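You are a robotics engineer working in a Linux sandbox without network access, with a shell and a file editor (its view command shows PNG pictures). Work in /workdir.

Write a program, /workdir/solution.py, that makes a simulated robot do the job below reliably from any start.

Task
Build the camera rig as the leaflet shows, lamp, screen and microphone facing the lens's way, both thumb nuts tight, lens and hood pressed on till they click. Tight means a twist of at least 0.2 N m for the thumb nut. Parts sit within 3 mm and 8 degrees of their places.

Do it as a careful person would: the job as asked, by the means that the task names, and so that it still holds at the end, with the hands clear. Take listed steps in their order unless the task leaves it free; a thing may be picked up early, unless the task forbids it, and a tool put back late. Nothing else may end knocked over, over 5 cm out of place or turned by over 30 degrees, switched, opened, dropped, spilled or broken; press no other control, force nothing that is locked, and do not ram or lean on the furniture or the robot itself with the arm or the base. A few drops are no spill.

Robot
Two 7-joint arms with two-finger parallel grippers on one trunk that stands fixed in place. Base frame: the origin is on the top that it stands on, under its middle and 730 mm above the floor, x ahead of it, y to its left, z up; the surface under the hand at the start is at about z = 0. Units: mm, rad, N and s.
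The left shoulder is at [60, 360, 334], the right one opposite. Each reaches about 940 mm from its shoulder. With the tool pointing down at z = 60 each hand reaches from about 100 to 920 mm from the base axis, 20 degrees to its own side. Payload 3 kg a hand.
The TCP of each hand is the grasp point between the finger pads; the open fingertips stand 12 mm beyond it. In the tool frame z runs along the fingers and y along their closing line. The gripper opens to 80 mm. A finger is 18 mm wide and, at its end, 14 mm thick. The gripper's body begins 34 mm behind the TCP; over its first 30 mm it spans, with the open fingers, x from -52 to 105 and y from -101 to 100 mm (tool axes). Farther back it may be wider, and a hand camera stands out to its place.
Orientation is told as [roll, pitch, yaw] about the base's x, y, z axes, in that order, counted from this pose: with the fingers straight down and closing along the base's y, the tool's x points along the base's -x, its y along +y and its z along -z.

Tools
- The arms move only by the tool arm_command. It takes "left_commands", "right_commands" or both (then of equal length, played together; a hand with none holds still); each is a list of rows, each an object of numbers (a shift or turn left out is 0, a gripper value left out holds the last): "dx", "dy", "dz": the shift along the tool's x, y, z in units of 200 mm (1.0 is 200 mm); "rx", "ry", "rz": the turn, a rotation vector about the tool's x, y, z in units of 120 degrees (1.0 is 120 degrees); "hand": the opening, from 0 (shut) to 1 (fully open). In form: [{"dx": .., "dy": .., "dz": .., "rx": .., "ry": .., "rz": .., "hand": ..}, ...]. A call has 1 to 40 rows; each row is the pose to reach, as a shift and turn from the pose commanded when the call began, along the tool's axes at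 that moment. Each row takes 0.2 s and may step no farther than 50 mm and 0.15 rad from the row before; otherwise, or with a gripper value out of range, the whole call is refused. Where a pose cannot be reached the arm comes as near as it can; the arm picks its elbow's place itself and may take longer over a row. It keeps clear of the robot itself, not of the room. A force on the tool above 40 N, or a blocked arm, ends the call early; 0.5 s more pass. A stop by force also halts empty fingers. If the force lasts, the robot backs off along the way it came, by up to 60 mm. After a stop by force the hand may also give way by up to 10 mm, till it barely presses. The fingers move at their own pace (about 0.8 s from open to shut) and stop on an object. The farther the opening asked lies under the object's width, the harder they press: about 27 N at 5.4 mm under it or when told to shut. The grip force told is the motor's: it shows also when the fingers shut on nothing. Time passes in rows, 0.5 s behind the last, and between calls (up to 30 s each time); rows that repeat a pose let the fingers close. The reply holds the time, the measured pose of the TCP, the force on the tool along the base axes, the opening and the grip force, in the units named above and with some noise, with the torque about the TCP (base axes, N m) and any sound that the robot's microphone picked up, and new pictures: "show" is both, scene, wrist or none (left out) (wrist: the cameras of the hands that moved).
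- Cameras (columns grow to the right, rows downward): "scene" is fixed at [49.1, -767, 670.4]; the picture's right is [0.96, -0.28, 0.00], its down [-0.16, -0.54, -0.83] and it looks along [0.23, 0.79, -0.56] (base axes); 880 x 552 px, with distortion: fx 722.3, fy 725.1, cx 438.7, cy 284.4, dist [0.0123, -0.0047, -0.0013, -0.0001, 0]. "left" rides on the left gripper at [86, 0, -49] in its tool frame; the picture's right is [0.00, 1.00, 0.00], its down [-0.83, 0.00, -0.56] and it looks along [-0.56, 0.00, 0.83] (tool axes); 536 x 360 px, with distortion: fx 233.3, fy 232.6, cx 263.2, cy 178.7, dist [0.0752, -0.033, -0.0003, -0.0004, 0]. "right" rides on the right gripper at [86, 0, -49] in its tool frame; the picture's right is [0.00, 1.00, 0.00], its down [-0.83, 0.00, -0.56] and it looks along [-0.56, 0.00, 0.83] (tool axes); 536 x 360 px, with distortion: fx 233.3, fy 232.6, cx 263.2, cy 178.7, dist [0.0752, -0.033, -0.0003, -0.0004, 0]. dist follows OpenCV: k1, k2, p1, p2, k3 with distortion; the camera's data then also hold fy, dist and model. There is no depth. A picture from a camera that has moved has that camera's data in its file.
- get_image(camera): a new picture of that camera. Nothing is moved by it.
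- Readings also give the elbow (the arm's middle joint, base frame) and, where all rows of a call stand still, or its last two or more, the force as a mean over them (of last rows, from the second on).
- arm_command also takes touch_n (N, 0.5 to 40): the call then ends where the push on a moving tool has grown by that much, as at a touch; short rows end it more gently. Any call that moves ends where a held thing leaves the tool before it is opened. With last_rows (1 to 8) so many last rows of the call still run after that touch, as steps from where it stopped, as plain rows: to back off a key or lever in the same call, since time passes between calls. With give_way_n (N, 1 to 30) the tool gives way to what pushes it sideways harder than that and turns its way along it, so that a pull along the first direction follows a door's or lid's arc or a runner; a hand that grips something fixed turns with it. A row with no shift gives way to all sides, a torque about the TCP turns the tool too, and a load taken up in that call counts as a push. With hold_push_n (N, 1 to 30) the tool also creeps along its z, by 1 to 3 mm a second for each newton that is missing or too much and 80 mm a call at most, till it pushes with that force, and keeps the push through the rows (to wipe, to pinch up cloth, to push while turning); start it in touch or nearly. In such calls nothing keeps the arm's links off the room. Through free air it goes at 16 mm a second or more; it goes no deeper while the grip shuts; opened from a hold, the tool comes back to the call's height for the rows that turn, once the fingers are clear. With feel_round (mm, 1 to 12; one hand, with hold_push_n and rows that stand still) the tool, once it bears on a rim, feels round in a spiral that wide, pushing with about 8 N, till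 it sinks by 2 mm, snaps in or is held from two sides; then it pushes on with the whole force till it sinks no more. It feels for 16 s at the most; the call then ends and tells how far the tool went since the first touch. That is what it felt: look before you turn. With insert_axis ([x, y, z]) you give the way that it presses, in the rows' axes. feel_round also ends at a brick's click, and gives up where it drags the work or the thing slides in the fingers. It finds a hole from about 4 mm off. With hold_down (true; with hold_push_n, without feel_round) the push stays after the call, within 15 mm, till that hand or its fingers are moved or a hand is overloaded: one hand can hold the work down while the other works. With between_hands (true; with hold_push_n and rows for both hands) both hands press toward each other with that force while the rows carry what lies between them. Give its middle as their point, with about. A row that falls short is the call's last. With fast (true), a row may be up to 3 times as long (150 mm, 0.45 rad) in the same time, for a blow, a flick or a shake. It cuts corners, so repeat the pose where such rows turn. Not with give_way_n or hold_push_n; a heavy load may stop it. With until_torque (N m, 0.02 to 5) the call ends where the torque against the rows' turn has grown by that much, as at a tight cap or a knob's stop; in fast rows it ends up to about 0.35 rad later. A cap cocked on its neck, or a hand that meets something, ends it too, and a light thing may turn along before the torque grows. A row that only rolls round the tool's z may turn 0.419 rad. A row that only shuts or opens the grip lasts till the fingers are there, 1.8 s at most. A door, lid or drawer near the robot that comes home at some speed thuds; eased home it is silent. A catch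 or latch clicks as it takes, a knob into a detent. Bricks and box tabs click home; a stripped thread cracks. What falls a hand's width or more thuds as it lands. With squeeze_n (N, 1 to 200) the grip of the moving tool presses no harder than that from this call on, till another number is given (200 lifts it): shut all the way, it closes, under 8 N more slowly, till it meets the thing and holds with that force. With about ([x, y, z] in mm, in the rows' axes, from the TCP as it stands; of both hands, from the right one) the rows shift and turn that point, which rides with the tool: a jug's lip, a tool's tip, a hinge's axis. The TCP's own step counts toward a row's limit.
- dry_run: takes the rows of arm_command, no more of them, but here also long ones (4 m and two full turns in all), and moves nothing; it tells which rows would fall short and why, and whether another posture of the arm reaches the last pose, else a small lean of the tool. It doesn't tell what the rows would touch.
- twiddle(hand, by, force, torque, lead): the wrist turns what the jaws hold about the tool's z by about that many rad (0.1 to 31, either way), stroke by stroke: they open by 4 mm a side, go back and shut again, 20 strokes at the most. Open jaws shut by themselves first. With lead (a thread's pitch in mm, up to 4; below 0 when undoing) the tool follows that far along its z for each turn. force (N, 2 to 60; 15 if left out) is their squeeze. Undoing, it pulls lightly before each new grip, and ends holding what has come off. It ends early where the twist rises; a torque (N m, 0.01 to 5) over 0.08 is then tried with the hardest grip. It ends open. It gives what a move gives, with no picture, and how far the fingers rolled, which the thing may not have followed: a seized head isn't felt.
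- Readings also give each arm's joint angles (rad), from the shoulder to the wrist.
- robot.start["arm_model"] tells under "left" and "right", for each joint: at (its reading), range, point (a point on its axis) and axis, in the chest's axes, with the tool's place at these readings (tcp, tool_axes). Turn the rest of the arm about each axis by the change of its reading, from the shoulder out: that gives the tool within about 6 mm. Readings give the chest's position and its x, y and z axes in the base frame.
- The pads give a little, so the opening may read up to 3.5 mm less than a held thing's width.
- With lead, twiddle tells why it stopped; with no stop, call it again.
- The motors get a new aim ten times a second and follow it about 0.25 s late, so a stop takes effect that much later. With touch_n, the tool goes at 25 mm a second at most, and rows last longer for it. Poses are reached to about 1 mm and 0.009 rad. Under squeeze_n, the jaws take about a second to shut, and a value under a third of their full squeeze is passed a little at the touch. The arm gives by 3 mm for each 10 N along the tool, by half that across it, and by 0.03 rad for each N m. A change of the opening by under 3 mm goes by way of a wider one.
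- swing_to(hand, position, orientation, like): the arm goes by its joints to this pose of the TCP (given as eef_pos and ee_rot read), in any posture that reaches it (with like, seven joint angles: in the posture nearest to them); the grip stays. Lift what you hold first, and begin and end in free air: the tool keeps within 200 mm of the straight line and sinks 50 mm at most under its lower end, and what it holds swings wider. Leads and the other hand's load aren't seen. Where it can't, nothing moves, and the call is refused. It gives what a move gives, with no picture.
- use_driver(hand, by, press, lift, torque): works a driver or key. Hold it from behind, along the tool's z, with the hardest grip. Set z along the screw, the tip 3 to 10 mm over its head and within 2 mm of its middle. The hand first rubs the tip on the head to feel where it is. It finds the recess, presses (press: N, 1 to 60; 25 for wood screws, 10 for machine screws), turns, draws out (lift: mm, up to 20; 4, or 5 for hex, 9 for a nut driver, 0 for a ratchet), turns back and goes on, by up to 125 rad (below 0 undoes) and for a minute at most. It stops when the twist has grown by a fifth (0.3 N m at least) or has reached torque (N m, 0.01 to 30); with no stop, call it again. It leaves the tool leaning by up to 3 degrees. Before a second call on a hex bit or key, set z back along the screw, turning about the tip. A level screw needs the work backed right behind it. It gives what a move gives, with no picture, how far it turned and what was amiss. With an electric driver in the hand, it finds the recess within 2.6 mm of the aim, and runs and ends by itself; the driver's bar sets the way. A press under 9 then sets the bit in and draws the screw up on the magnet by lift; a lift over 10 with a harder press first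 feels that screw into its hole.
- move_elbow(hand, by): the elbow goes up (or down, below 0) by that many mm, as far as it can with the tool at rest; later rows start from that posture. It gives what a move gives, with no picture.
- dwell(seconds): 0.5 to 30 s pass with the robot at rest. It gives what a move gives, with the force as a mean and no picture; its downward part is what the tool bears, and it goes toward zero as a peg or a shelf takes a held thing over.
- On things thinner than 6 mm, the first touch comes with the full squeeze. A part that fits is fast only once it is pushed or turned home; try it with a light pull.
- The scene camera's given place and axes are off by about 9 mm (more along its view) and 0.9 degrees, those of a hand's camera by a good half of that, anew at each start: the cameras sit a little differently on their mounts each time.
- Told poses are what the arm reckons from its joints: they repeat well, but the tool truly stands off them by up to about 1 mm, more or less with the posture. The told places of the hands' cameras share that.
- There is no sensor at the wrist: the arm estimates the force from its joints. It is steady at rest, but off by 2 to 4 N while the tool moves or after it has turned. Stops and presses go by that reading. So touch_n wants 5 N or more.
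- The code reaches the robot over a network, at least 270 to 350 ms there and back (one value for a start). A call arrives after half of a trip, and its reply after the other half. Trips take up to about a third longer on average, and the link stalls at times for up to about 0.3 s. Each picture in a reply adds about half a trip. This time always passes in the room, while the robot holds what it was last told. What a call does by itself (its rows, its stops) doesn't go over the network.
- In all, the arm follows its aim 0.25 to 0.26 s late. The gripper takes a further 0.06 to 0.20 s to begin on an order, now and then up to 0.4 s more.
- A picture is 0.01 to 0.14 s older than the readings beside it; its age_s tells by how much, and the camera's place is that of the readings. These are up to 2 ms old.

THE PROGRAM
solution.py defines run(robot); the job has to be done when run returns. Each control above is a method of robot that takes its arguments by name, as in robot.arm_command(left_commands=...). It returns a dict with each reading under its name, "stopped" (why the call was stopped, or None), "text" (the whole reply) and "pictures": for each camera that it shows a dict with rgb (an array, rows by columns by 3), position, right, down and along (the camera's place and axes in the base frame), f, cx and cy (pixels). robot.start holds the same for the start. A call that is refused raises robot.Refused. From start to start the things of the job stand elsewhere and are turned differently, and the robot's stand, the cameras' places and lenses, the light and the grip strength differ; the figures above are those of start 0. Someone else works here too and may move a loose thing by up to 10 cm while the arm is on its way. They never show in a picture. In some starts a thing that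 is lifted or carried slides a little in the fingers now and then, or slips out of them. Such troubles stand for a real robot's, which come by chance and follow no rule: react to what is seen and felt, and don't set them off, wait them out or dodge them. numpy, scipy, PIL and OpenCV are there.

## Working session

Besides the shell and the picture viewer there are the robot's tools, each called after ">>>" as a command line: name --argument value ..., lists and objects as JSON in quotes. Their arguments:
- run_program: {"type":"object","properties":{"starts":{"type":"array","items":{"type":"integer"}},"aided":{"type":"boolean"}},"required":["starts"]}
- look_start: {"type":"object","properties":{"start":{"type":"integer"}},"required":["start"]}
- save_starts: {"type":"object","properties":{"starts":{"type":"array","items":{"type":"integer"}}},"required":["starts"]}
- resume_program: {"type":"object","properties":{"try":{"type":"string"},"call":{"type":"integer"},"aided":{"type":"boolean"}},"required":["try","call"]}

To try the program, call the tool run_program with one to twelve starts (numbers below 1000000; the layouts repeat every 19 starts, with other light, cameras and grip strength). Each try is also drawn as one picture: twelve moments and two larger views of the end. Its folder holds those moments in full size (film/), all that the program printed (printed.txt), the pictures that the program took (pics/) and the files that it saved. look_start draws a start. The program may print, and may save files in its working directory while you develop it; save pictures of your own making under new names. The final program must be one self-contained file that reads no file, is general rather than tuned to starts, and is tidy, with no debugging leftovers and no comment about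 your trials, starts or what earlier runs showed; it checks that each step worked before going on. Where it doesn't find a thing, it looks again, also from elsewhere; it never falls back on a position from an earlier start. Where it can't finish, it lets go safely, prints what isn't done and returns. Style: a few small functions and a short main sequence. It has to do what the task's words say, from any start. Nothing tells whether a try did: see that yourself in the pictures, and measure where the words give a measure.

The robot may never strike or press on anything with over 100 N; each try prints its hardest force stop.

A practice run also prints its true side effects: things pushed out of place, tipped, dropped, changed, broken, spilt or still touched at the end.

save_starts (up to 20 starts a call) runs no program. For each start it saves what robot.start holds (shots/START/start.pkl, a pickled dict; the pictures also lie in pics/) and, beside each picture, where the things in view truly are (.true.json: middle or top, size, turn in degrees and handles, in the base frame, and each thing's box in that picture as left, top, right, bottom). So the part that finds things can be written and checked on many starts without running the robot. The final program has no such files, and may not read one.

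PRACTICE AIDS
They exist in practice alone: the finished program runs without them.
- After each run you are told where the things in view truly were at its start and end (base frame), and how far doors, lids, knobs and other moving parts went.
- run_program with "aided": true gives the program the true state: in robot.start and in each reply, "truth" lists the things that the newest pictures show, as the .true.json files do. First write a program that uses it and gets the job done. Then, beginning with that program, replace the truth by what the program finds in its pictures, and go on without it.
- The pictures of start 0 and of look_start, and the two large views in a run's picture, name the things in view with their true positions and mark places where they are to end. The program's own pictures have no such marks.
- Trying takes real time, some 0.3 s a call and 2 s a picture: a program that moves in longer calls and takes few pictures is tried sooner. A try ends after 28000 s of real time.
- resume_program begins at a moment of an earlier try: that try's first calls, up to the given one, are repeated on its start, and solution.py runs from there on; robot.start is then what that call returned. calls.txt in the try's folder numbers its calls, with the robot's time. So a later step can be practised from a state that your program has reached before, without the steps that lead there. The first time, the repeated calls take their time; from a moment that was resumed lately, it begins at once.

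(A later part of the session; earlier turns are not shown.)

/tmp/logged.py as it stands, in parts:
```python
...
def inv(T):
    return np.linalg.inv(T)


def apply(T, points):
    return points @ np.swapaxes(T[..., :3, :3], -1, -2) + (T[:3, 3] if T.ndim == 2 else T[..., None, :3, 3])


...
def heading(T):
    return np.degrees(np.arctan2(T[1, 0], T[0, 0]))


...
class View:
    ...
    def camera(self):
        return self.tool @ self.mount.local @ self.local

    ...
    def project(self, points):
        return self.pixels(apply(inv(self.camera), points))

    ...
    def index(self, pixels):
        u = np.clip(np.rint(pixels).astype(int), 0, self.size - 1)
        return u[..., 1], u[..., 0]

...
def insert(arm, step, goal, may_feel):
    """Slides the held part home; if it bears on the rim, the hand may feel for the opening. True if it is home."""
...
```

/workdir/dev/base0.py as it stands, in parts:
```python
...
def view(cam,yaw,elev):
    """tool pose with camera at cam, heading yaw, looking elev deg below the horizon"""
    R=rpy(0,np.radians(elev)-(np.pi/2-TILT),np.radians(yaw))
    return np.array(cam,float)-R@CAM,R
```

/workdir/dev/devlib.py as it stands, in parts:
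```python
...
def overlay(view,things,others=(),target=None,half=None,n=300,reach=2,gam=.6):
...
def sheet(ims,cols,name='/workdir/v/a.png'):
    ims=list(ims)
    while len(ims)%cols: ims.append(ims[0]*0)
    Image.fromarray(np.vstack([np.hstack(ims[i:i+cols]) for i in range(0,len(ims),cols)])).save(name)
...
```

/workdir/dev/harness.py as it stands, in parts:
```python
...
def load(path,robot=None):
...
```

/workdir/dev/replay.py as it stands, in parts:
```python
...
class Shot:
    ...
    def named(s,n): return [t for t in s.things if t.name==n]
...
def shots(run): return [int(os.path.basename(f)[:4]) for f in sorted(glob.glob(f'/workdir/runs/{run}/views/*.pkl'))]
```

>>> run_program --starts '[48,49,51,52,54,55,56,40]'

```text
start 48: the program ran to its end; ended at 1367 s after 578 calls; force stops 0; side effects: none; picture: runs/027_start48/film.png
truly, at the start (base frame, mm): rig baseplate middle [430.0, -77.0, 69.0], turned -104.0 degrees; release plate middle [565.0, 275.0, 11.0], turned 159.0 degrees; video camera middle [393.0, 118.0, 39.0], turned -66.0 degrees; camera battery middle [236.0, 141.0, 21.0], turned 115.0 degrees; memory card middle [535.0, 205.0, 21.0], turned -123.0 degrees; side grip middle [386.0, -268.0, 45.0], turned 16.0 degrees; side grip middle [323.0, -358.0, 45.0], turned -106.0 degrees; bridge bar middle [236.0, 35.0, 10.0], turned 23.0 degrees; amber filter middle [455.0, -260.0, 34.0], turned -104.0 degrees; microphone middle [202.0, -368.0, 18.0], turned 136.0 degrees; windscreen middle [588.0, -433.0, 20.0], turned 2.0 degrees; monitor middle [257.0, 217.0, 31.0], turned 177.0 degrees; power bank middle [551.0, -363.0, 20.0], turned -97.0 degrees; thumb nut middle [452.0, -448.0, 7.0], turned -34.0 degrees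; camera lens middle [484.0, 116.0, 26.0], turned 6.0 degrees; lens hood middle [459.0, 351.0, 11.0], turned 30.0 degrees
truly, at the end (base frame, mm): rig baseplate middle [430.0, -76.0, 69.0], turned -104.0 degrees; release plate middle [406.0, -70.0, 25.0], turned -104.0 degrees; video camera middle [402.0, -69.0, 65.0], turned -103.0 degrees; side grip middle [387.0, -144.0, 59.0], turned -134.0 degrees; bridge bar middle [405.0, -70.0, 115.0], turned -104.0 degrees; video lamp middle [408.0, -47.0, 139.0], turned -102.0 degrees; amber filter middle [398.0, -45.0, 150.0], turned -102.0 degrees; shock mount middle [397.0, -103.0, 130.0], turned 76.0 degrees; microphone middle [395.0, -102.0, 152.0], turned -104.0 degrees; windscreen middle [367.0, -95.0, 160.0], turned 76.0 degrees; monitor middle [453.0, -139.0, 156.0], turned 76.0 degrees; power bank middle [475.0, -42.0, 34.0], turned -104.0 degrees; thumb nut middle [424.0, 4.0, 120.0], turned -134.0 degrees; thumb nut middle [387.0, -144.0, 120.0], turned -18.0 degrees; camera lens middle [357.0, -58.0, 59.0], turned -103.0 degrees; lens hood middle [329.0, -52.0, 59.0], turned -103.0 degrees
truly, parts that move: light switch rocker turns from -7 (shut) to 7 (open) degrees: 7 at the start, 7 to 7 on the way, 7 at the end

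start 49: the program ran to its end; ended at 248 s after 137 calls; force stops 0; side effects: none; picture: runs/027_start49/film.png
truly, at the start (base frame, mm): rig baseplate middle [361.0, -84.0, 69.0], turned -77.0 degrees; release plate middle [556.0, 238.0, 11.0], turned 100.0 degrees; video camera middle [384.0, 122.0, 39.0], turned -80.0 degrees; camera battery middle [314.0, 159.0, 21.0], turned -59.0 degrees; memory card middle [489.0, 258.0, 21.0], turned -90.0 degrees; side grip middle [391.0, -230.0, 45.0], turned -127.0 degrees; side grip middle [332.0, -277.0, 45.0], turned -103.0 degrees; bridge bar middle [118.0, -214.0, 10.0], turned -173.0 degrees; video lamp middle [213.0, -107.0, 26.0], turned 106.0 degrees; amber filter middle [432.0, -376.0, 34.0], turned -92.0 degrees; shock mount middle [547.0, -330.0, 17.0], turned 29.0 degrees; microphone middle [222.0, -369.0, 18.0], turned -106.0 degrees; windscreen middle [259.0, -283.0, 20.0], turned -108.0 degrees; monitor middle [107.0, 46.0, 31.0], turned 90.0 degrees; power bank middle [343.0, -367.0, 20.0], turned -78.0 degrees; thumb nut middle [181.0, 70.0, 7.0], turned -158.0 degrees
truly, at the end (base frame, mm): rig baseplate middle [361.0, -84.0, 69.0], turned -77.0 degrees; release plate middle [399.0, -84.0, 26.0], turned 100.0 degrees; video camera middle [384.0, 122.0, 39.0], turned -80.0 degrees; camera battery middle [314.0, 159.0, 21.0], turned -59.0 degrees; memory card middle [489.0, 258.0, 21.0], turned -90.0 degrees; side grip middle [391.0, -230.0, 45.0], turned -127.0 degrees; side grip middle [332.0, -277.0, 45.0], turned -103.0 degrees; bridge bar middle [118.0, -214.0, 10.0], turned -173.0 degrees; video lamp middle [213.0, -107.0, 26.0], turned 106.0 degrees;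 amber filter middle [432.0, -376.0, 34.0], turned -92.0 degrees; shock mount middle [547.0, -330.0, 17.0], turned 29.0 degrees; microphone middle [222.0, -369.0, 18.0], turned -106.0 degrees; windscreen middle [259.0, -283.0, 20.0], turned -108.0 degrees; monitor middle [107.0, 46.0, 31.0], turned 90.0 degrees; power bank middle [343.0, -367.0, 20.0], turned -78.0 degrees; thumb nut middle [181.0, 70.0, 7.0], turned -158.0 degrees
the release plate is not where it was; trying again
Stopped, because no hand gets at the release plate. Not fitted: release plate, power bank, camera, memory card, battery, side grip, side grip, bridge bar, thumb nut, thumb nut, lens, hood, shock mount, lamp, microphone, filter, windscreen, monitor.

start 51: the program ran to its end; ended at 1493 s after 646 calls; force stops 0; side effects: none; picture: runs/027_start51/film.png
truly, at the start (base frame, mm): rig baseplate middle [425.0, -96.0, 69.0], turned -88.0 degrees; release plate middle [197.0, 12.0, 11.0], turned -92.0 degrees; video camera middle [443.0, 97.0, 39.0], turned -88.0 degrees; memory card middle [447.0, 296.0, 21.0], turned -91.0 degrees; side grip middle [314.0, -229.0, 45.0], turned -68.0 degrees; side grip middle [320.0, -41.0, 45.0], turned -82.0 degrees; bridge bar middle [261.0, -100.0, 10.0], turned -89.0 degrees; video lamp middle [143.0, -110.0, 26.0], turned -53.0 degrees; amber filter middle [602.0, -328.0, 34.0], turned -87.0 degrees; shock mount middle [241.0, 115.0, 17.0], turned 30.0 degrees; microphone middle [488.0, -433.0, 18.0], turned 153.0 degrees; windscreen middle [484.0, -269.0, 20.0], turned 172.0 degrees; monitor middle [306.0, 196.0, 31.0], turned -23.0 degrees; power bank middle [355.0, -338.0, 20.0], turned -97.0 degrees; thumb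 nut middle [169.0, -251.0, 7.0], turned -56.0 degrees; thumb nut middle [248.0, -354.0, 7.0], turned -13.0 degrees
truly, at the end (base frame, mm): rig baseplate middle [424.0, -96.0, 69.0], turned -88.0 degrees; release plate middle [399.0, -96.0, 25.0], turned 92.0 degrees; video camera middle [396.0, -96.0, 65.0], turned -88.0 degrees; camera battery middle [398.0, -57.0, 81.0], turned -88.0 degrees; memory card middle [401.0, -136.0, 87.0], turned 92.0 degrees; side grip middle [396.0, -21.0, 59.0], turned -67.0 degrees; side grip middle [401.0, -172.0, 59.0], turned -20.0 degrees; bridge bar middle [399.0, -97.0, 115.0], turned -88.0 degrees; video lamp middle [395.0, -73.0, 139.0], turned -89.0 degrees; amber filter middle [385.0, -73.0, 150.0], turned -89.0 degrees; shock mount middle [401.0, -131.0, 130.0], turned -88.0 degrees; microphone middle [398.0, -131.0, 152.0], turned -88.0 degrees; windscreen middle [369.0, -132.0, 160.0], turned 92.0 degrees; monitor middle [464.0, -149.0, 156.0], turned 92.0 degrees; power bank middle [458.0, -49.0, 34.0], turned -87.0 degrees; thumb nut middle [396.0, -21.0, 120.0], turned -46.0 degrees
the power bank is not where it was; trying again

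start 52: the program ran to its end; ended at 1387 s after 585 calls; force stops 0; side effects: none; picture: runs/027_start52/film.png
truly, at the start (base frame, mm): rig baseplate middle [372.0, -134.0, 69.0], turned 11.0 degrees; release plate middle [189.0, 46.0, 11.0], turned -44.0 degrees; video camera middle [477.0, 164.0, 39.0], turned -73.0 degrees; camera battery middle [264.0, 156.0, 21.0], turned -105.0 degrees; memory card middle [592.0, 258.0, 21.0], turned -88.0 degrees; side grip middle [349.0, -268.0, 45.0], turned -69.0 degrees; side grip middle [440.0, -23.0, 45.0], turned 2.0 degrees; bridge bar middle [149.0, -156.0, 10.0], turned -51.0 degrees; video lamp middle [355.0, 16.0, 26.0], turned 71.0 degrees; amber filter middle [513.0, -362.0, 34.0], turned -85.0 degrees; shock mount middle [317.0, -411.0, 17.0], turned -103.0 degrees; microphone middle [602.0, -355.0, 18.0], turned 65.0 degrees; windscreen middle [410.0, -306.0, 20.0], turned 122.0 degrees; monitor middle [342.0, 256.0, 31.0], turned -113.0 degrees; power bank middle [398.0, -386.0, 20.0], turned 39.0 degrees; thumb nut middle [430.0, 50.0, 7.0], turned -35.0 degrees
truly, at the end (base frame, mm): rig baseplate middle [372.0, -134.0, 69.0], turned 11.0 degrees; release plate middle [377.0, -158.0, 25.0], turned 11.0 degrees; video camera middle [377.0, -161.0, 65.0], turned 11.0 degrees; camera battery middle [338.0, -165.0, 81.0], turned -169.0 degrees; memory card middle [416.0, -149.0, 87.0], turned 12.0 degrees; side grip middle [451.0, -143.0, 59.0], turned -75.0 degrees; side grip middle [302.0, -173.0, 59.0], turned -106.0 degrees; bridge bar middle [377.0, -158.0, 115.0], turned 11.0 degrees; video lamp middle [354.0, -166.0, 139.0], turned 12.0 degrees; amber filter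 middle [356.0, -176.0, 150.0], turned 12.0 degrees; shock mount middle [410.0, -151.0, 130.0], turned -168.0 degrees; microphone middle [411.0, -154.0, 152.0], turned 12.0 degrees; windscreen middle [417.0, -182.0, 160.0], turned -168.0 degrees; monitor middle [418.0, -86.0, 156.0], turned -169.0 degrees; power bank middle [321.0, -107.0, 34.0], turned 11.0 degrees; thumb nut middle [451.0, -143.0, 120.0], turned -88.0 degrees
the release plate is not where it was; trying again
the right arm does not get through; trying again

start 54: the program ran to its end; ended at 1339 s after 547 calls; force stops 0; side effects: none; picture: runs/027_start54/film.png
truly, at the start (base frame, mm): rig baseplate middle [421.0, 54.0, 69.0], turned -91.0 degrees; release plate middle [173.0, 19.0, 11.0], turned 177.0 degrees; video camera middle [468.0, 239.0, 39.0], turned -92.0 degrees; camera battery middle [205.0, 239.0, 21.0], turned 169.0 degrees; memory card middle [431.0, 376.0, 21.0], turned -62.0 degrees; side grip middle [478.0, -124.0, 45.0], turned -47.0 degrees; side grip middle [425.0, -224.0, 45.0], turned 11.0 degrees; bridge bar middle [241.0, 113.0, 10.0], turned 156.0 degrees; video lamp middle [218.0, -279.0, 26.0], turned 69.0 degrees; amber filter middle [476.0, -246.0, 34.0], turned -88.0 degrees; shock mount middle [239.0, -170.0, 17.0], turned -178.0 degrees; microphone middle [554.0, -245.0, 18.0], turned 153.0 degrees; windscreen middle [423.0, -117.0, 20.0], turned -58.0 degrees; monitor middle [382.0, 442.0, 31.0], turned 9.0 degrees; power bank middle [252.0, -81.0, 20.0], turned -58.0 degrees; thumb nut middle [350.0, -115.0, 7.0], turned -111.0 degrees
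truly, at the end (base frame, mm): rig baseplate middle [421.0, 54.0, 69.0], turned -91.0 degrees; release plate middle [396.0, 55.0, 25.0], turned -92.0 degrees; video camera middle [393.0, 55.0, 65.0], turned -92.0 degrees; camera battery middle [398.0, 95.0, 81.0], turned 88.0 degrees; side grip middle [398.0, 131.0, 59.0], turned -3.0 degrees; side grip middle [394.0, -21.0, 59.0], turned 69.0 degrees; bridge bar middle [396.0, 55.0, 115.0], turned -92.0 degrees; video lamp middle [393.0, 79.0, 139.0], turned -89.0 degrees; amber filter middle [384.0, 79.0, 150.0], turned 92.0 degrees; shock mount middle [395.0, 21.0, 130.0], turned -92.0 degrees; microphone middle [392.0, 21.0, 152.0], turned -92.0 degrees; windscreen middle [363.0, 22.0, 160.0], turned 88.0 degrees; monitor middle [457.0, -2.0, 156.0], turned 88.0 degrees; power bank middle [458.0, 98.0, 34.0], turned -91.0 degrees; thumb nut middle [394.0, -21.0, 120.0], turned -69.0 degrees; thumb nut middle [398.0, 131.0, 120.0], turned 29.0 degrees
the left arm finds no way to its side; trying again

start 55: the program ran to its end; ended at 1532 s after 638 calls; force stops 0; side effects: none; picture: runs/027_start55/film.png
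truly, at the start (base frame, mm): rig baseplate middle [417.0, 61.0, 69.0], turned 91.0 degrees; release plate middle [251.0, 326.0, 11.0], turned -172.0 degrees; video camera middle [426.0, 243.0, 39.0], turned -107.0 degrees; camera battery middle [315.0, 142.0, 21.0], turned 3.0 degrees; memory card middle [558.0, 346.0, 21.0], turned -95.0 degrees; side grip middle [227.0, 138.0, 45.0], turned 150.0 degrees; side grip middle [320.0, 39.0, 45.0], turned 83.0 degrees; bridge bar middle [181.0, -1.0, 10.0], turned 148.0 degrees; video lamp middle [106.0, -130.0, 26.0], turned -147.0 degrees; amber filter middle [459.0, -165.0, 34.0], turned -90.0 degrees; shock mount middle [379.0, -242.0, 17.0], turned 91.0 degrees; microphone middle [389.0, -116.0, 18.0], turned -11.0 degrees; windscreen middle [246.0, -126.0, 20.0], turned -38.0 degrees; monitor middle [183.0, 220.0, 31.0], turned -151.0 degrees; power bank middle [305.0, -192.0, 20.0], turned -104.0 degrees; thumb nut middle [323.0, -78.0, 7.0], turned -38.0 degrees
truly, at the end (base frame, mm): rig baseplate middle [286.0, 86.0, 69.0], turned 121.0 degrees; release plate middle [307.0, 98.0, 25.0], turned -60.0 degrees; video camera middle [310.0, 100.0, 65.0], turned 120.0 degrees; side grip middle [346.0, 34.0, 59.0], turned -179.0 degrees; side grip middle [268.0, 164.0, 59.0], turned 54.0 degrees; bridge bar middle [308.0, 99.0, 115.0], turned 121.0 degrees; video lamp middle [323.0, 80.0, 139.0], turned 121.0 degrees; amber filter middle [331.0, 85.0, 150.0], turned -59.0 degrees; microphone middle [293.0, 129.0, 152.0], turned 121.0 degrees; windscreen middle [318.0, 144.0, 160.0], turned -59.0 degrees; monitor middle [225.0, 114.0, 156.0], turned -59.0 degrees; power bank middle [278.0, 29.0, 34.0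], turned 121.0 degrees; thumb nut middle [268.0, 164.0, 120.0], turned -66.0 degrees; thumb nut middle [346.0, 33.0, 120.0], turned -81.0 degrees; camera lens middle [350.0, 123.0, 59.0], turned -60.0 degrees; lens hood middle [375.0, 138.0, 59.0], turned -60.0 degrees
the left arm does not get through; trying again

start 56: the program ran to its end; ended at 1404 s after 568 calls; force stops 0; side effects: none; picture: runs/027_start56/film.png
truly, at the start (base frame, mm): rig baseplate middle [425.0, 56.0, 69.0], turned -86.0 degrees; release plate middle [112.0, 122.0, 11.0], turned -175.0 degrees; video camera middle [441.0, 237.0, 39.0], turned -102.0 degrees; camera battery middle [165.0, 10.0, 21.0], turned 124.0 degrees; memory card middle [345.0, 220.0, 21.0], turned -123.0 degrees; side grip middle [489.0, -89.0, 45.0], turned -5.0 degrees; side grip middle [405.0, -256.0, 45.0], turned -157.0 degrees; bridge bar middle [255.0, -38.0, 10.0], turned 107.0 degrees; video lamp middle [421.0, -99.0, 26.0], turned -79.0 degrees; amber filter middle [606.0, -228.0, 34.0], turned -66.0 degrees; shock mount middle [181.0, -165.0, 17.0], turned 128.0 degrees; microphone middle [340.0, -282.0, 18.0], turned -8.0 degrees; windscreen middle [482.0, -139.0, 20.0], turned 13.0 degrees; monitor middle [255.0, 145.0, 31.0], turned 81.0 degrees; power bank middle [345.0, -137.0, 20.0], turned -60.0 degrees; thumb nut middle [478.0, -223.0, 7.0], turned 72.0 degrees
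truly, at the end (base frame, mm): rig baseplate middle [424.0, 56.0, 69.0], turned -86.0 degrees; release plate middle [400.0, 54.0, 25.0], turned 94.0 degrees; video camera middle [396.0, 53.0, 65.0], turned -86.0 degrees; side grip middle [393.0, 130.0, 59.0], turned 30.0 degrees; side grip middle [405.0, -21.0, 59.0], turned 161.0 degrees; bridge bar middle [399.0, 54.0, 115.0], turned -86.0 degrees; video lamp middle [394.0, 78.0, 139.0], turned -87.0 degrees; amber filter middle [385.0, 77.0, 150.0], turned -87.0 degrees; shock mount middle [402.0, 20.0, 130.0], turned 94.0 degrees; microphone middle [399.0, 20.0, 152.0], turned -86.0 degrees; windscreen middle [371.0, 18.0, 160.0], turned 94.0 degrees; monitor middle [466.0, 4.0, 156.0], turned 94.0 degrees; power bank middle [457.0, 103.0, 34.0], turned -86.0 degrees; thumb nut middle [394.0, 130.0, 120.0], turned 79.0 degrees; thumb nut middle [405.0, -22.0, 120.0], turned -95.0 degrees; camera lens middle [350.0, 50.0, 59.0], turned 94.0 degrees

start 40: the program ran to its end; ended at 1736 s after 680 calls; force stops 0; side effects: none; picture: runs/027_start40/film.png
truly, at the start (base frame, mm): rig baseplate middle [410.0, -50.0, 69.0], turned -90.0 degrees; release plate middle [294.0, 183.0, 11.0], turned 15.0 degrees; video camera middle [474.0, 135.0, 39.0], turned -101.0 degrees; camera battery middle [502.0, -63.0, 21.0], turned 15.0 degrees; memory card middle [462.0, 273.0, 21.0], turned -89.0 degrees; side grip middle [456.0, -461.0, 45.0], turned -26.0 degrees; side grip middle [306.0, -375.0, 45.0], turned -55.0 degrees; bridge bar middle [245.0, -14.0, 10.0], turned 108.0 degrees; amber filter middle [451.0, -355.0, 34.0], turned -69.0 degrees; shock mount middle [321.0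, -266.0, 17.0], turned 137.0 degrees; microphone middle [501.0, -185.0, 18.0], turned 0.0 degrees; windscreen middle [637.0, -412.0, 20.0], turned 151.0 degrees; monitor middle [141.0, 245.0, 31.0], turned 39.0 degrees; power bank middle [257.0, -210.0, 20.0], turned 86.0 degrees; thumb nut middle [245.0, -312.0, 7.0], turned -71.0 degrees; thumb nut middle [273.0, -144.0, 7.0], turned -26.0 degrees
truly, at the end (base frame, mm): rig baseplate middle [410.0, -50.0, 69.0], turned -90.0 degrees; release plate middle [385.0, -50.0, 25.0], turned -90.0 degrees; video camera middle [382.0, -51.0, 65.0], turned -90.0 degrees; camera battery middle [386.0, -11.0, 81.0], turned 90.0 degrees; side grip middle [384.0, 26.0, 59.0], turned 76.0 degrees; side grip middle [384.0, -126.0, 59.0], turned 79.0 degrees; bridge bar middle [385.0, -50.0, 115.0], turned -90.0 degrees; video lamp middle [382.0, -26.0, 139.0], turned -89.0 degrees; amber filter middle [373.0, -26.0, 150.0], turned -89.0 degrees; shock mount middle [385.0, -84.0, 130.0], turned 90.0 degrees; microphone middle [382.0, -84.0, 152.0], turned -90.0 degrees; windscreen middle [353.0, -84.0, 160.0], turned 90.0 degrees; monitor middle [448.0, -105.0, 156.0], turned 90.0 degrees; power bank middle [446.0, -5.0, 34.0], turned 90.0 degrees; thumb nut middle [385.0, -126.0, 120.0], turned -7.0 degrees; thumb nut middle [385.0, 26.0, 120.0], turned -19.0 degrees
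the hood is not where it was; trying again
the right hand cannot get to its place; trying again
the right hand cannot get to its place; trying again
the right hand cannot get to its place; trying again
the right hand cannot get to its place; trying again
the right hand cannot get to its place; trying again
```

```bash
cd /workdir; cat /tmp/sim15.txt; for r in runs/027_start*; do echo $r tight=$(grep -c "tight after" $r/calls.log) snaps=$(grep -c "# .*snap" $r/calls.log) thud=$(grep -c "'heard': 'thud'" $r/calls.log) $(grep -h "tight after" $r/calls.log | tr -d '#\n ' ); done; grep -A70 "pick release" runs/027_start49/calls.log | cut -c1-210 | head -75
```

```text
15 [290. 175.] 142 417s [lens:lw48t48 ->[320. 641.]] [lamp:lw22t36 ->[180. 641.]] [TOW rw18t-12 130mm -> [290. 175.] 142] [thumb nut:rw27t-24 ASKEW ->[200. -59.]] (382s) memory :lw2t36/1.7 [bridge bar:lw36t12 ->[360. 461.]] nut spin room 2 microph:rw19t-12/1.7 [monitor:lw20t60 ->[280. 641.]]
runs/027_start40 tight=2 snaps=2 thud=0 tightafter6tightafter4
runs/027_start48 tight=2 snaps=2 thud=0 tightafter4tightafter4
runs/027_start49 tight=0 snaps=0 thud=1
runs/027_start51 tight=2 snaps=2 thud=0 tightafter6tightafter4
runs/027_start52 tight=2 snaps=2 thud=0 tightafter3tightafter3
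runs/027_start54 tight=2 snaps=2 thud=0 tightafter3tightafter1
runs/027_start55 tight=2 snaps=2 thud=0 tightafter3tightafter3
runs/027_start56 tight=2 snaps=2 thud=0 tightafter3tightafter3
      # ===== pick release plate left w10 tilt 36 cost 1.0
50 t103 arm_command {'left_commands': 1} -> [329.9 430.  479.8] F[ 0.  -1.4  0. ] M[ 0.15  0.03 -0.06] o23.9 g0.0  
51 t106 swing_to {'hand': 'left', 'position': [550.1, 273.34, 73.3]} -> [549.7 273.5  73.2] F[ 1.8 -2.4  0.9] M[ 0.19 -0.07  0.14] o23.9 g0.1  
52 t107 arm_command {'left_commands': 1} -> [549.8 273.3  73. ] F[ 1.4 -1.5 -0.2] M[ 0.04 -0.1   0.1 ] o23.9 g0.0  
53 get_image {'camera': 'left'}
      # close-up release plate [1.11] [0.22 1.48 0.08]
54 t111 arm_command {'left_commands': 12, 'touch_n': 9} -> [554.4 240.6  28.3] F[-0.1  0.   0.9] M[0.16 0.1  0.  ] o23.9 g0.0  
55 t113 arm_command {'left_commands': 1} -> [554.3 240.8  28.4] F[ 0.8 -1.3  1.1] M[ 0.19  0.15 -0.01] o9.4 g30.2  
      # opening 9.40 10
56 t115 arm_command {'left_commands': 3} -> [554.1 240.9  52. ] F[-0.5 -0.2 -1.7] M[-0.05  0.06 -0.05] o9.4 g30.6  
57 t116 swing_to {'hand': 'left', 'position': [553.74, 240.6, 122.13]} -> [553.  240.4 121.8] F[ 0.3 -1.1 -2.5] M[0.02 0.04 0.04] o9.4 g30.3  
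58 t118 swing_to {'hand': 'left', 'position': [470.68, 215.43, 117.55]} -> [470.7 215.3 117.4] F[ 0.5 -0.1 -1.4] M[ 0.07  0.19 -0.19] o9.4 g30.2  
59 t120 swing_to {'hand': 'left', 'position': [395.24, 222.81, 113.37]} -> [394.5 222.9 113.3] F[-0.5  1.7 -0.2] M[-0.11  0.15  0.  ] o9.4 g30.1  
60 t121 swing_to {'hand': 'left', 'position': [340.98, 253.89, 113.59]} -> [340.9 253.9 113.1] F[-0.5  4.  -1.5] M[-0.21  0.22 -0.09] o9.4 g30.0  
61 t123 swing_to {'hand': 'left', 'position': [316.3, 291.52, 122.0]} -> [316.  291.4 121.9] F[-4.1  4.5 -2.3] M[-0.11  0.06 -0.6 ] o9.4 g30.0  
62 t125 swing_to {'hand': 'left', 'position': [316.3, 291.52, 52.0]} -> [317.2 290.9  52.2] F[-3.1  6.1 -1.2] M[-0.35  0.22 -0.5 ] o9.4 g30.0  
63 get_image {'camera': 'left'}
      # grip 1 [0.72, 0.63, 0.56, 0.57] [ 0.07 -0.03  0.55]
64 t126 arm_command {'left_commands': 1} -> [317.1 291.   52.3] F[-3.2  5.5 -1.3] M[-0.33  0.21 -0.54] o9.4 g30.0  
65 t128 arm_command {'left_commands': 4, 'touch_n': 9} -> [316.1 291.5  34.6] F[-1.  -0.9  0.1] M[ 0.12  0.03 -0.1 ] o9.4 g29.9  
66 t131 arm_command {'left_commands': 11, 'touch_n': 6} -> [316.6 291.7  28.4] F[ 1.1  0.6 -2.4] M[-0.05  0.02  0.19] o9.4 g29.7 stopped in row 10 (left hand): the force on the tool changed by as much as was as
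      # put down [ 0.   0.5 -0.1  0.  -0.2  0.1]
67 t132 arm_command {'left_commands': 1} -> [316.6 291.7  28.4] F[ 1.   0.2 -2.5] M[-0.01 -0.02  0.14] o24.5 g0.0  
68 t134 arm_command {'left_commands': 4} -> [315.6 257.9  73.7] F[ 1.7 -0.1 -2.5] M[0.11 0.04 0.18] o24.5 g0.0  
69 get_image {'camera': 'left'}
      # close-up release plate [1.1] [-0.2   1.01  0.63]
      # ===== pick release plate left w32 tilt 48 cost 0.9
70 t138 arm_command {'left_commands': 1} -> [315.7 258.1  73.5] F[ 2.4  0.6 -2.7] M[0.09 0.17 0.27] o46.4 g0.1  
71 t140 swing_to {'hand': 'left', 'position': [361.15, 293.96, 81.19]} -> [361.3 293.7  81.6] F[ 1.7 -1.7 -3.9] M[ 0.05  0.13 -0.01] o46.4 g0.1  
72 t141 arm_command {'left_commands': 1} -> [360.9 293.4  65.1] F[ 2.8 -0.9 -3.5] M[0.12 0.15 0.16] o46.4 g0.0  
73 get_image {'camera': 'left'}
      # close-up release plate [0.98] [-1.94 -0.85 -0.38]
74 t145 arm_command {'left_commands': 12, 'touch_n': 9} -> [318.8 294.8  27.9] F[ 0.6 -0.1  1. ] M[-0.11  0.   -0.08] o46.4 g0.0  
75 t147 arm_command {'left_commands': 1} -> [318.7 295.   27.7] F[0.4 0.4 1. ] M[-0.21  0.03 -0.05] o31.5 g30.1  
      # opening 31.50 32
76 t148 arm_command {'left_commands': 3} -> [318.8 295.3  59.3] F[-0.2 -1.2 -0.5] M[-0.07 -0.06 -0.2 ] o31.5 g30.3  
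77 t150 swing_to {'hand': 'left', 'position': [318.89, 295.18, 129.53]} -> [318.8 295.7 129.8] F[ 0.6 -2.3 -2.3] M[ 0.1   0.19 -0.26] o31.5 g29.6  
78 t152 swing_to {'hand': 'left', 'position': [398.52, 174.69, 134.61]} -> [399.  174.4 134.7] F[-1.1  1.3 -0.9] M[-0.27  0.21 -0.1 ] o31.5 g29.6  
79 t154 swing_to {'hand': 'left', 'position': [334.47, -90.32, 175.72]} -> [334.2 -90.3 175.3] F[-4.1  0.2  0. ] M[-0.19  0.14 -0.25] o31.5 g29.7  
80 t155 swing_to {'hand': 'left', 'position': [334.47, -90.32, 105.72]} -> [334.9 -90.8 106.3] F[-3.1  1.3  2.8] M[-0.35  0.37 -0.18] o0.0 g17.7  {'heard': 'thud'}
      # !!!!! the release plate is not where it was
81 t156 arm_command {'left_commands': 6} -> [334.7 -90.8 106.1] F[-2.6  2.1  1.5] M[-0.26  0.28 -0.37] o0.0 g17.5 stopped in row 1 (left hand): the held thing left the tool; the commanded pose is now the measur
82 t158 swing_to {'hand': 'left', 'position': [334.34, -90.35, 176.18]} -> [334.3 -90.2 176. ] F[-2.5  0.7  0.7] M[-0.11  0.36 -0.24] o0.0 g17.4  
83 t161 swing_to {'hand': 'left', 'position': [399.35, -24.48, 175.7]} -> [400.  -24.2 175.9] F[-0.9  0.6  4. ] M[-0.31  0.   -0.25] o0.0 g17.1  
84 get_image {'camera': 'left'}
85 t165 swing_to {'hand': 'left', 'position': [281.86, -0.43, 167.14]} -> [281.6  -0.4 167.4] F[ 0.2 -0.6  4.3] M[-0.1   0.05 -0.02] o0.0 g17.7  
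86 get_image {'camera': 'left'}
87 t168 swing_to {'hand': 'left', 'position': [351.11, -112.94, 195.86]} -> [ 351.4 -112.9  196.1] F[-1.2  1.1  0.9] M[-0.34  0.02 -0.16] o0.0 g17.6  
88 get_image {'camera': 'left'}
89 t172 swing_to {'hand': 'left', 'position': [250.4, -116.15, 175.7]} -> [ 250.1 -116.5  175.8] F[ 0.2 -3.6 -0.2] M[0.13 0.12 0.15] o0.0 g17.0  
90 get_image {'camera': 'left'}
      # finds 0.32@[ 225. -102.] 0.43@[ 491. -227.] 0.26@[428. -80.] 0.65@[ 341. -292.]
      # look again release plate 0.61 [ 333.77 -298.83   35.  ] [-1.  0.  0.]
91 t180 swing_to {'hand': 'left', 'position': [487.4, 126.95, 275.88]} -> [487.6 127.2 275.7] F[ 0.3 -5.2  1.2] M[0.24 0.03 0.22] o0.0 g18.0  
92 t183 swing_to {'hand': 'left', 'position': [490.47, 454.24, 367.98]} -> [490.1 454.5 368.3] F[ 0.5 -3.4  3.6] M[0.04 0.26 0.2 ] o0.0 g17.8  
93 get_image {'camera': 'left'}
94 t185 swing_to {'hand': 'left', 'position': [515.7, 386.0, 342.0]} -> [516.4 386.  342.7] F[ 1.2 -2.8  1.8] M[0.02 0.22 0.18] o0.0 g17.5  
95 get_image {'camera': 'left'}
96 t188 swing_to {'hand': 'left', 'position': [461.17, 380.0, 315.27]} -> [461.1 379.9 315.4] F[ 0.2 -1.4  1. ] M[-0.03 -0.01 -0.12] o0.0 g17.1  
97 get_image {'camera': 'left'}
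98 t190 swing_to {'hand': 'left', 'position': [316.66, 300.0, 312.71]} -> [316.3 299.8 312.9] F[ 0.6 -2.1  0.6] M[ 0.05  0.   -0.19] o0.0 g18.1  
99 get_image {'camera': 'left'}
100 t193 swing_to {'hand': 'left', 'position': [288.22, 53.24, 312.71]} -> [288.5  53.9 312.4] F[-1.  -0.2  1.2] M[-0.12  0.03 -0.12] o0.0 g17.9  
101 get_image {'camera': 'left'}
102 t197 swing_to {'hand': 'left', 'position': [452.55, -76.38, 325.44]} -> [452.8 -75.7 325.3] F[-1.7  0.8  1.3] M[-0.31  0.   -0.17] o0.0 g17.8  
103 get_image {'camera': 'left'}
104 t200 swing_to {'hand': 'left', 'position': [494.0, 136.0, 344.94]} -> [493.8 136.4 344.9] F[-0.6 -0.3  2.8] M[-0.22  0.06  0.01] o0.0 g17.7  
105 get_image {'camera': 'left'}
106 t203 swing_to {'hand': 'left', 'position': [496.09, 60.0, 346.27]} -> [496.5  59.7 346.2] F[-0.8 -0.2  2.6] M[-0.31  0.08  0.07] o0.0 g17.2  
107 get_image {'camera': 'left'}
108 t206 swing_to {'hand': 'left', 'position': [489.72, 31.0, 352.21]} -> [489.4  31.  352.3] F[ 1.3 -4.5  1.7] M[0.2  0.15 0.25] o0.0 g17.1  
109 get_image {'camera': 'left'}
110 t208 swing_to {'hand': 'left', 'position': [435.09, 188.13, 320.05]} -> [434.5 188.4 320.4] F[ 1.8 -5.6  0.2] M[0.19 0.04 0.11] o0.0 g17.6  
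111 get_image {'camera': 'left'}
112 t212 swing_to {'hand': 'left', 'position': [330.0, 430.0, 480.0]} -> [329.7 430.3 479.8] F[ 1.2 -3.   2.2] M[-0.01  0.23  0.04] o0.0 g17.4  
```

View /workdir/runs/027_start48/film.png

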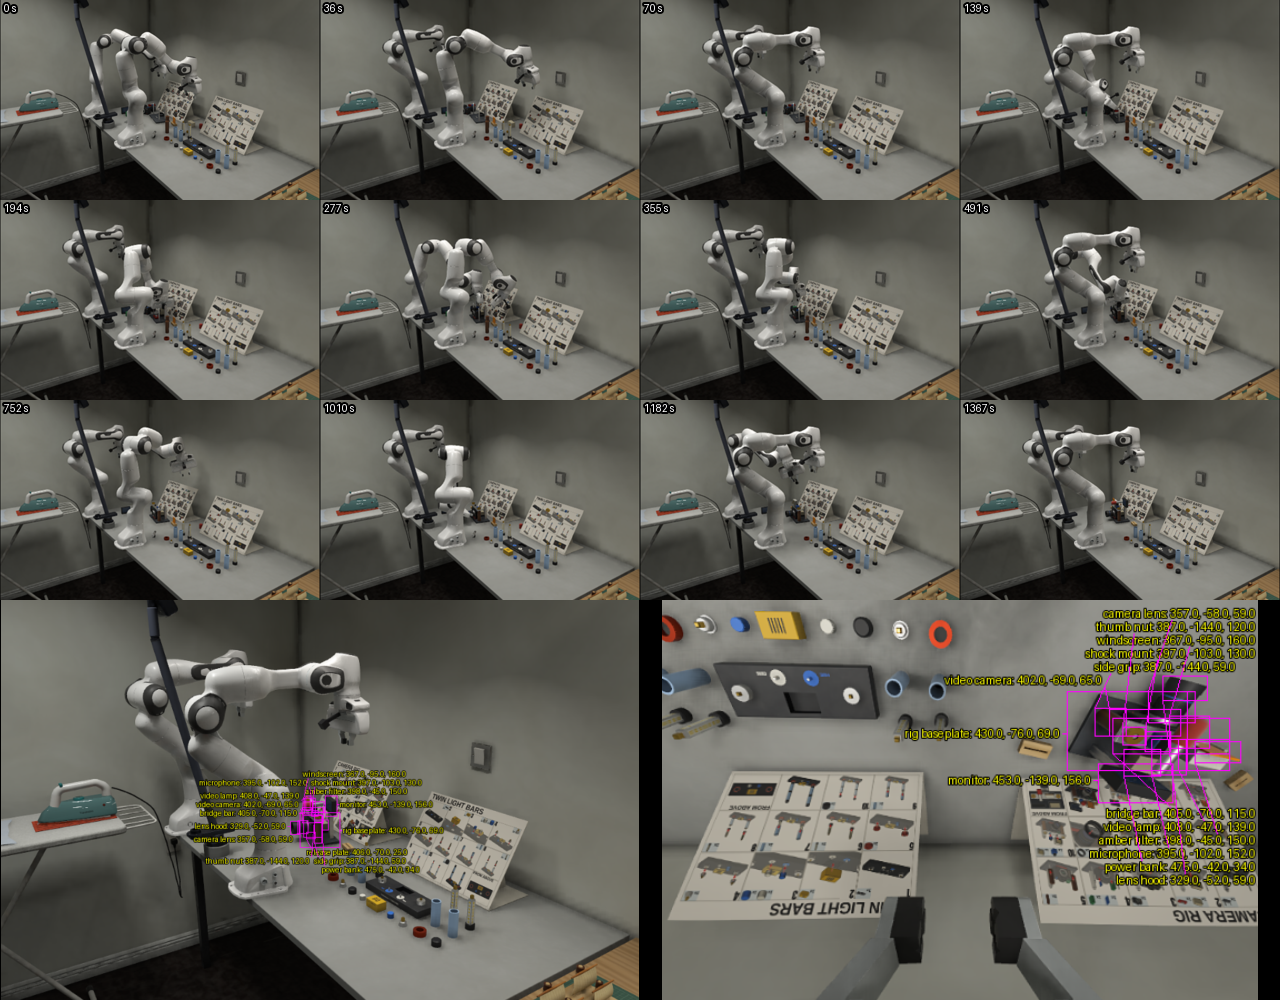

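```bash
cd /workdir; ls runs/027_start48/film runs/027_start48/ | tr '\n' ' ' | cut -c1-600; echo; tail -12 runs/027_start49/calls.log | grep "#" | cut -c1-200; python3 - <<'E'
import sys; sys.path.insert(0,'/workdir/dev')
from replay import *
ims=[]
for r in ('027_start48','027_start52','027_start55','027_start56'):
    n=shots(r)[-1]; s=Shot(r,n); t=s.named('monitor')[0]
    ims.append(overlay(s.view,[],s.things,target=t.centre,half=90,n=330))
for n in (84,86,88,90,101,103,105,107):
    s=Shot('027_start49',n); ims.append(overlay(s.view,[],s.things,target=[399,-84,26],half=70,n=330))
sheet(ims,4)
E
```

```text
runs/027_start48/: calls.log calls.txt ck_0049_0.pkl ck_0049_explored.pkl ck_0073_hover.pkl ck_0079_1.pkl ck_0097_hover.pkl ck_0103_2.pkl ck_0122_hover.pkl ck_0127_3.pkl ck_0146_hover.pkl ck_0152_4.pkl ck_0172_hover.pkl ck_0178_5.pkl ck_0193_hover.pkl ck_0199_6.pkl ck_0215_hover.pkl ck_0223_7.pkl ck_0239_hover.pkl ck_0245_8.pkl ck_0260_hover.pkl ck_0298_9.pkl ck_0336_hover.pkl ck_0374_10.pkl ck_0396_hover.pkl ck_0401_11.pkl ck_0421_hover.pkl ck_0427_12.pkl ck_0442_hover.pkl ck_0448_13.pkl ck_0469_hover.pkl ck_0475_14.pkl ck_0501_hover.pkl ck_0507_15.pkl ck_0524_hover.pkl ck_0530_16.pkl ck_0548

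      # finds 0.43@[ 200. -474.] 0.90@[ 75. 281.] 0.34@[ 194. -455.] 0.24@[ 227. -359.] 0.37@[ 222. -451.]
      # look again release plate 0.86 [ 71.23 291.27  20.  ] [0. 1. 0.]
      # ##### turn over release plate 1 0 9 116 False
      # ##### set aside release plate 116
```

View /workdir/v/a.png

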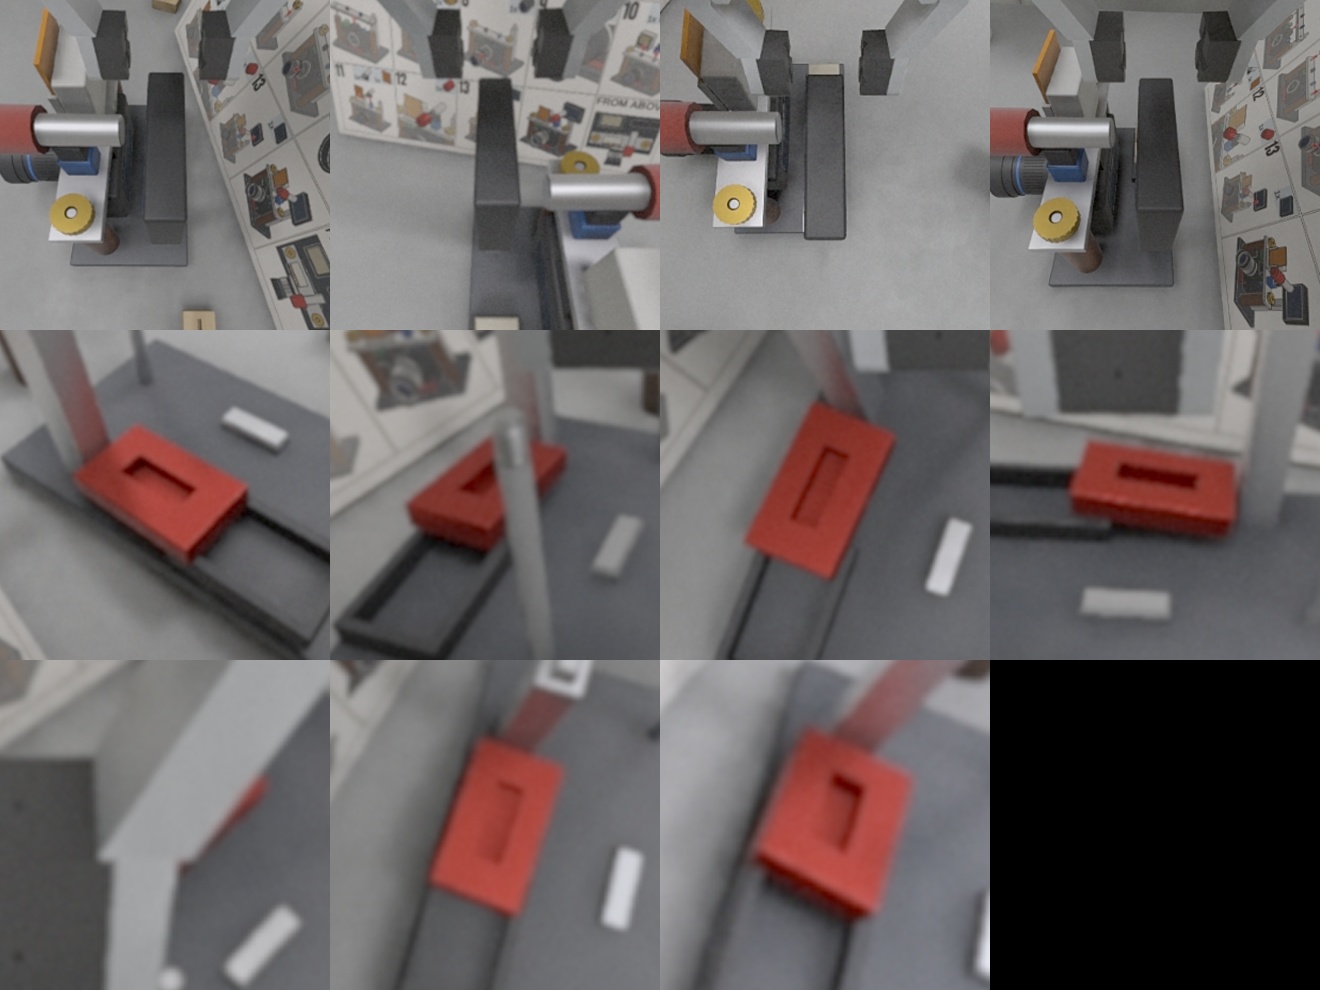

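```bash
cd /workdir; python3 - <<'E'
import sys; sys.path.insert(0,'/workdir/dev')
from replay import *
ims=[]
for r in ('027_start48','027_start56'):
    b=load(glob.glob(f'/workdir/runs/{r}/ck_*explored.pkl')[0]); t=b.named('monitor')[0]
    S=[Shot(r,n) for n in shots(r)[:22]]
    S=[s for s in S if s.view.mask[s.view.index(s.view.project(t.centre))]]
    f=lambda s: apply(inv(t.pose),s.view.camera[:3,3])[1]/np.linalg.norm(s.view.camera[:3,3]-t.centre)**1.5
    for s,l in ((min(S,key=f),'model -y (front)'),(max(S,key=f),'model +y (back)')):
        im=overlay(s.view,[],s.things,target=t.centre,half=60,n=330); cv2.putText(im,l,(3,14),0,.5,(255,0,0),1); ims.append(im)
    print(r,heading(t.pose))
# finished rigs seen from the front/back in any late view
for r in ('027_start48','027_start51','027_start54','027_start40'):
    fs=sorted(glob.glob(f'/workdir/runs/{r}/film/*')); print(fs[-3:])
sheet(ims,4)
E
ls runs/027_start48/ | grep -v ck_; ls runs/027_start48/pics | tail -3
```

```text
027_start48 -2.7372857500154004
027_start56 -98.94576744933705
['/workdir/runs/027_start48/film/09_1010s.png', '/workdir/runs/027_start48/film/10_1182s.png', '/workdir/runs/027_start48/film/11_1367s.png']
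['/workdir/runs/027_start51/film/09_1100s.png', '/workdir/runs/027_start51/film/10_1284s.png', '/workdir/runs/027_start51/film/11_1493s.png']
['/workdir/runs/027_start54/film/09_1022s.png', '/workdir/runs/027_start54/film/10_1198s.png', '/workdir/runs/027_start54/film/11_1339s.png']
['/workdir/runs/027_start40/film/09_1233s.png', '/workdir/runs/027_start40/film/10_1544s.png', '/workdir/runs/027_start40/film/11_1736s.png']
calls.log
calls.txt
film
film.png
pics
printed.txt
solution.py
texts.log
views
625_right.png
632_right.json
632_right.png
```

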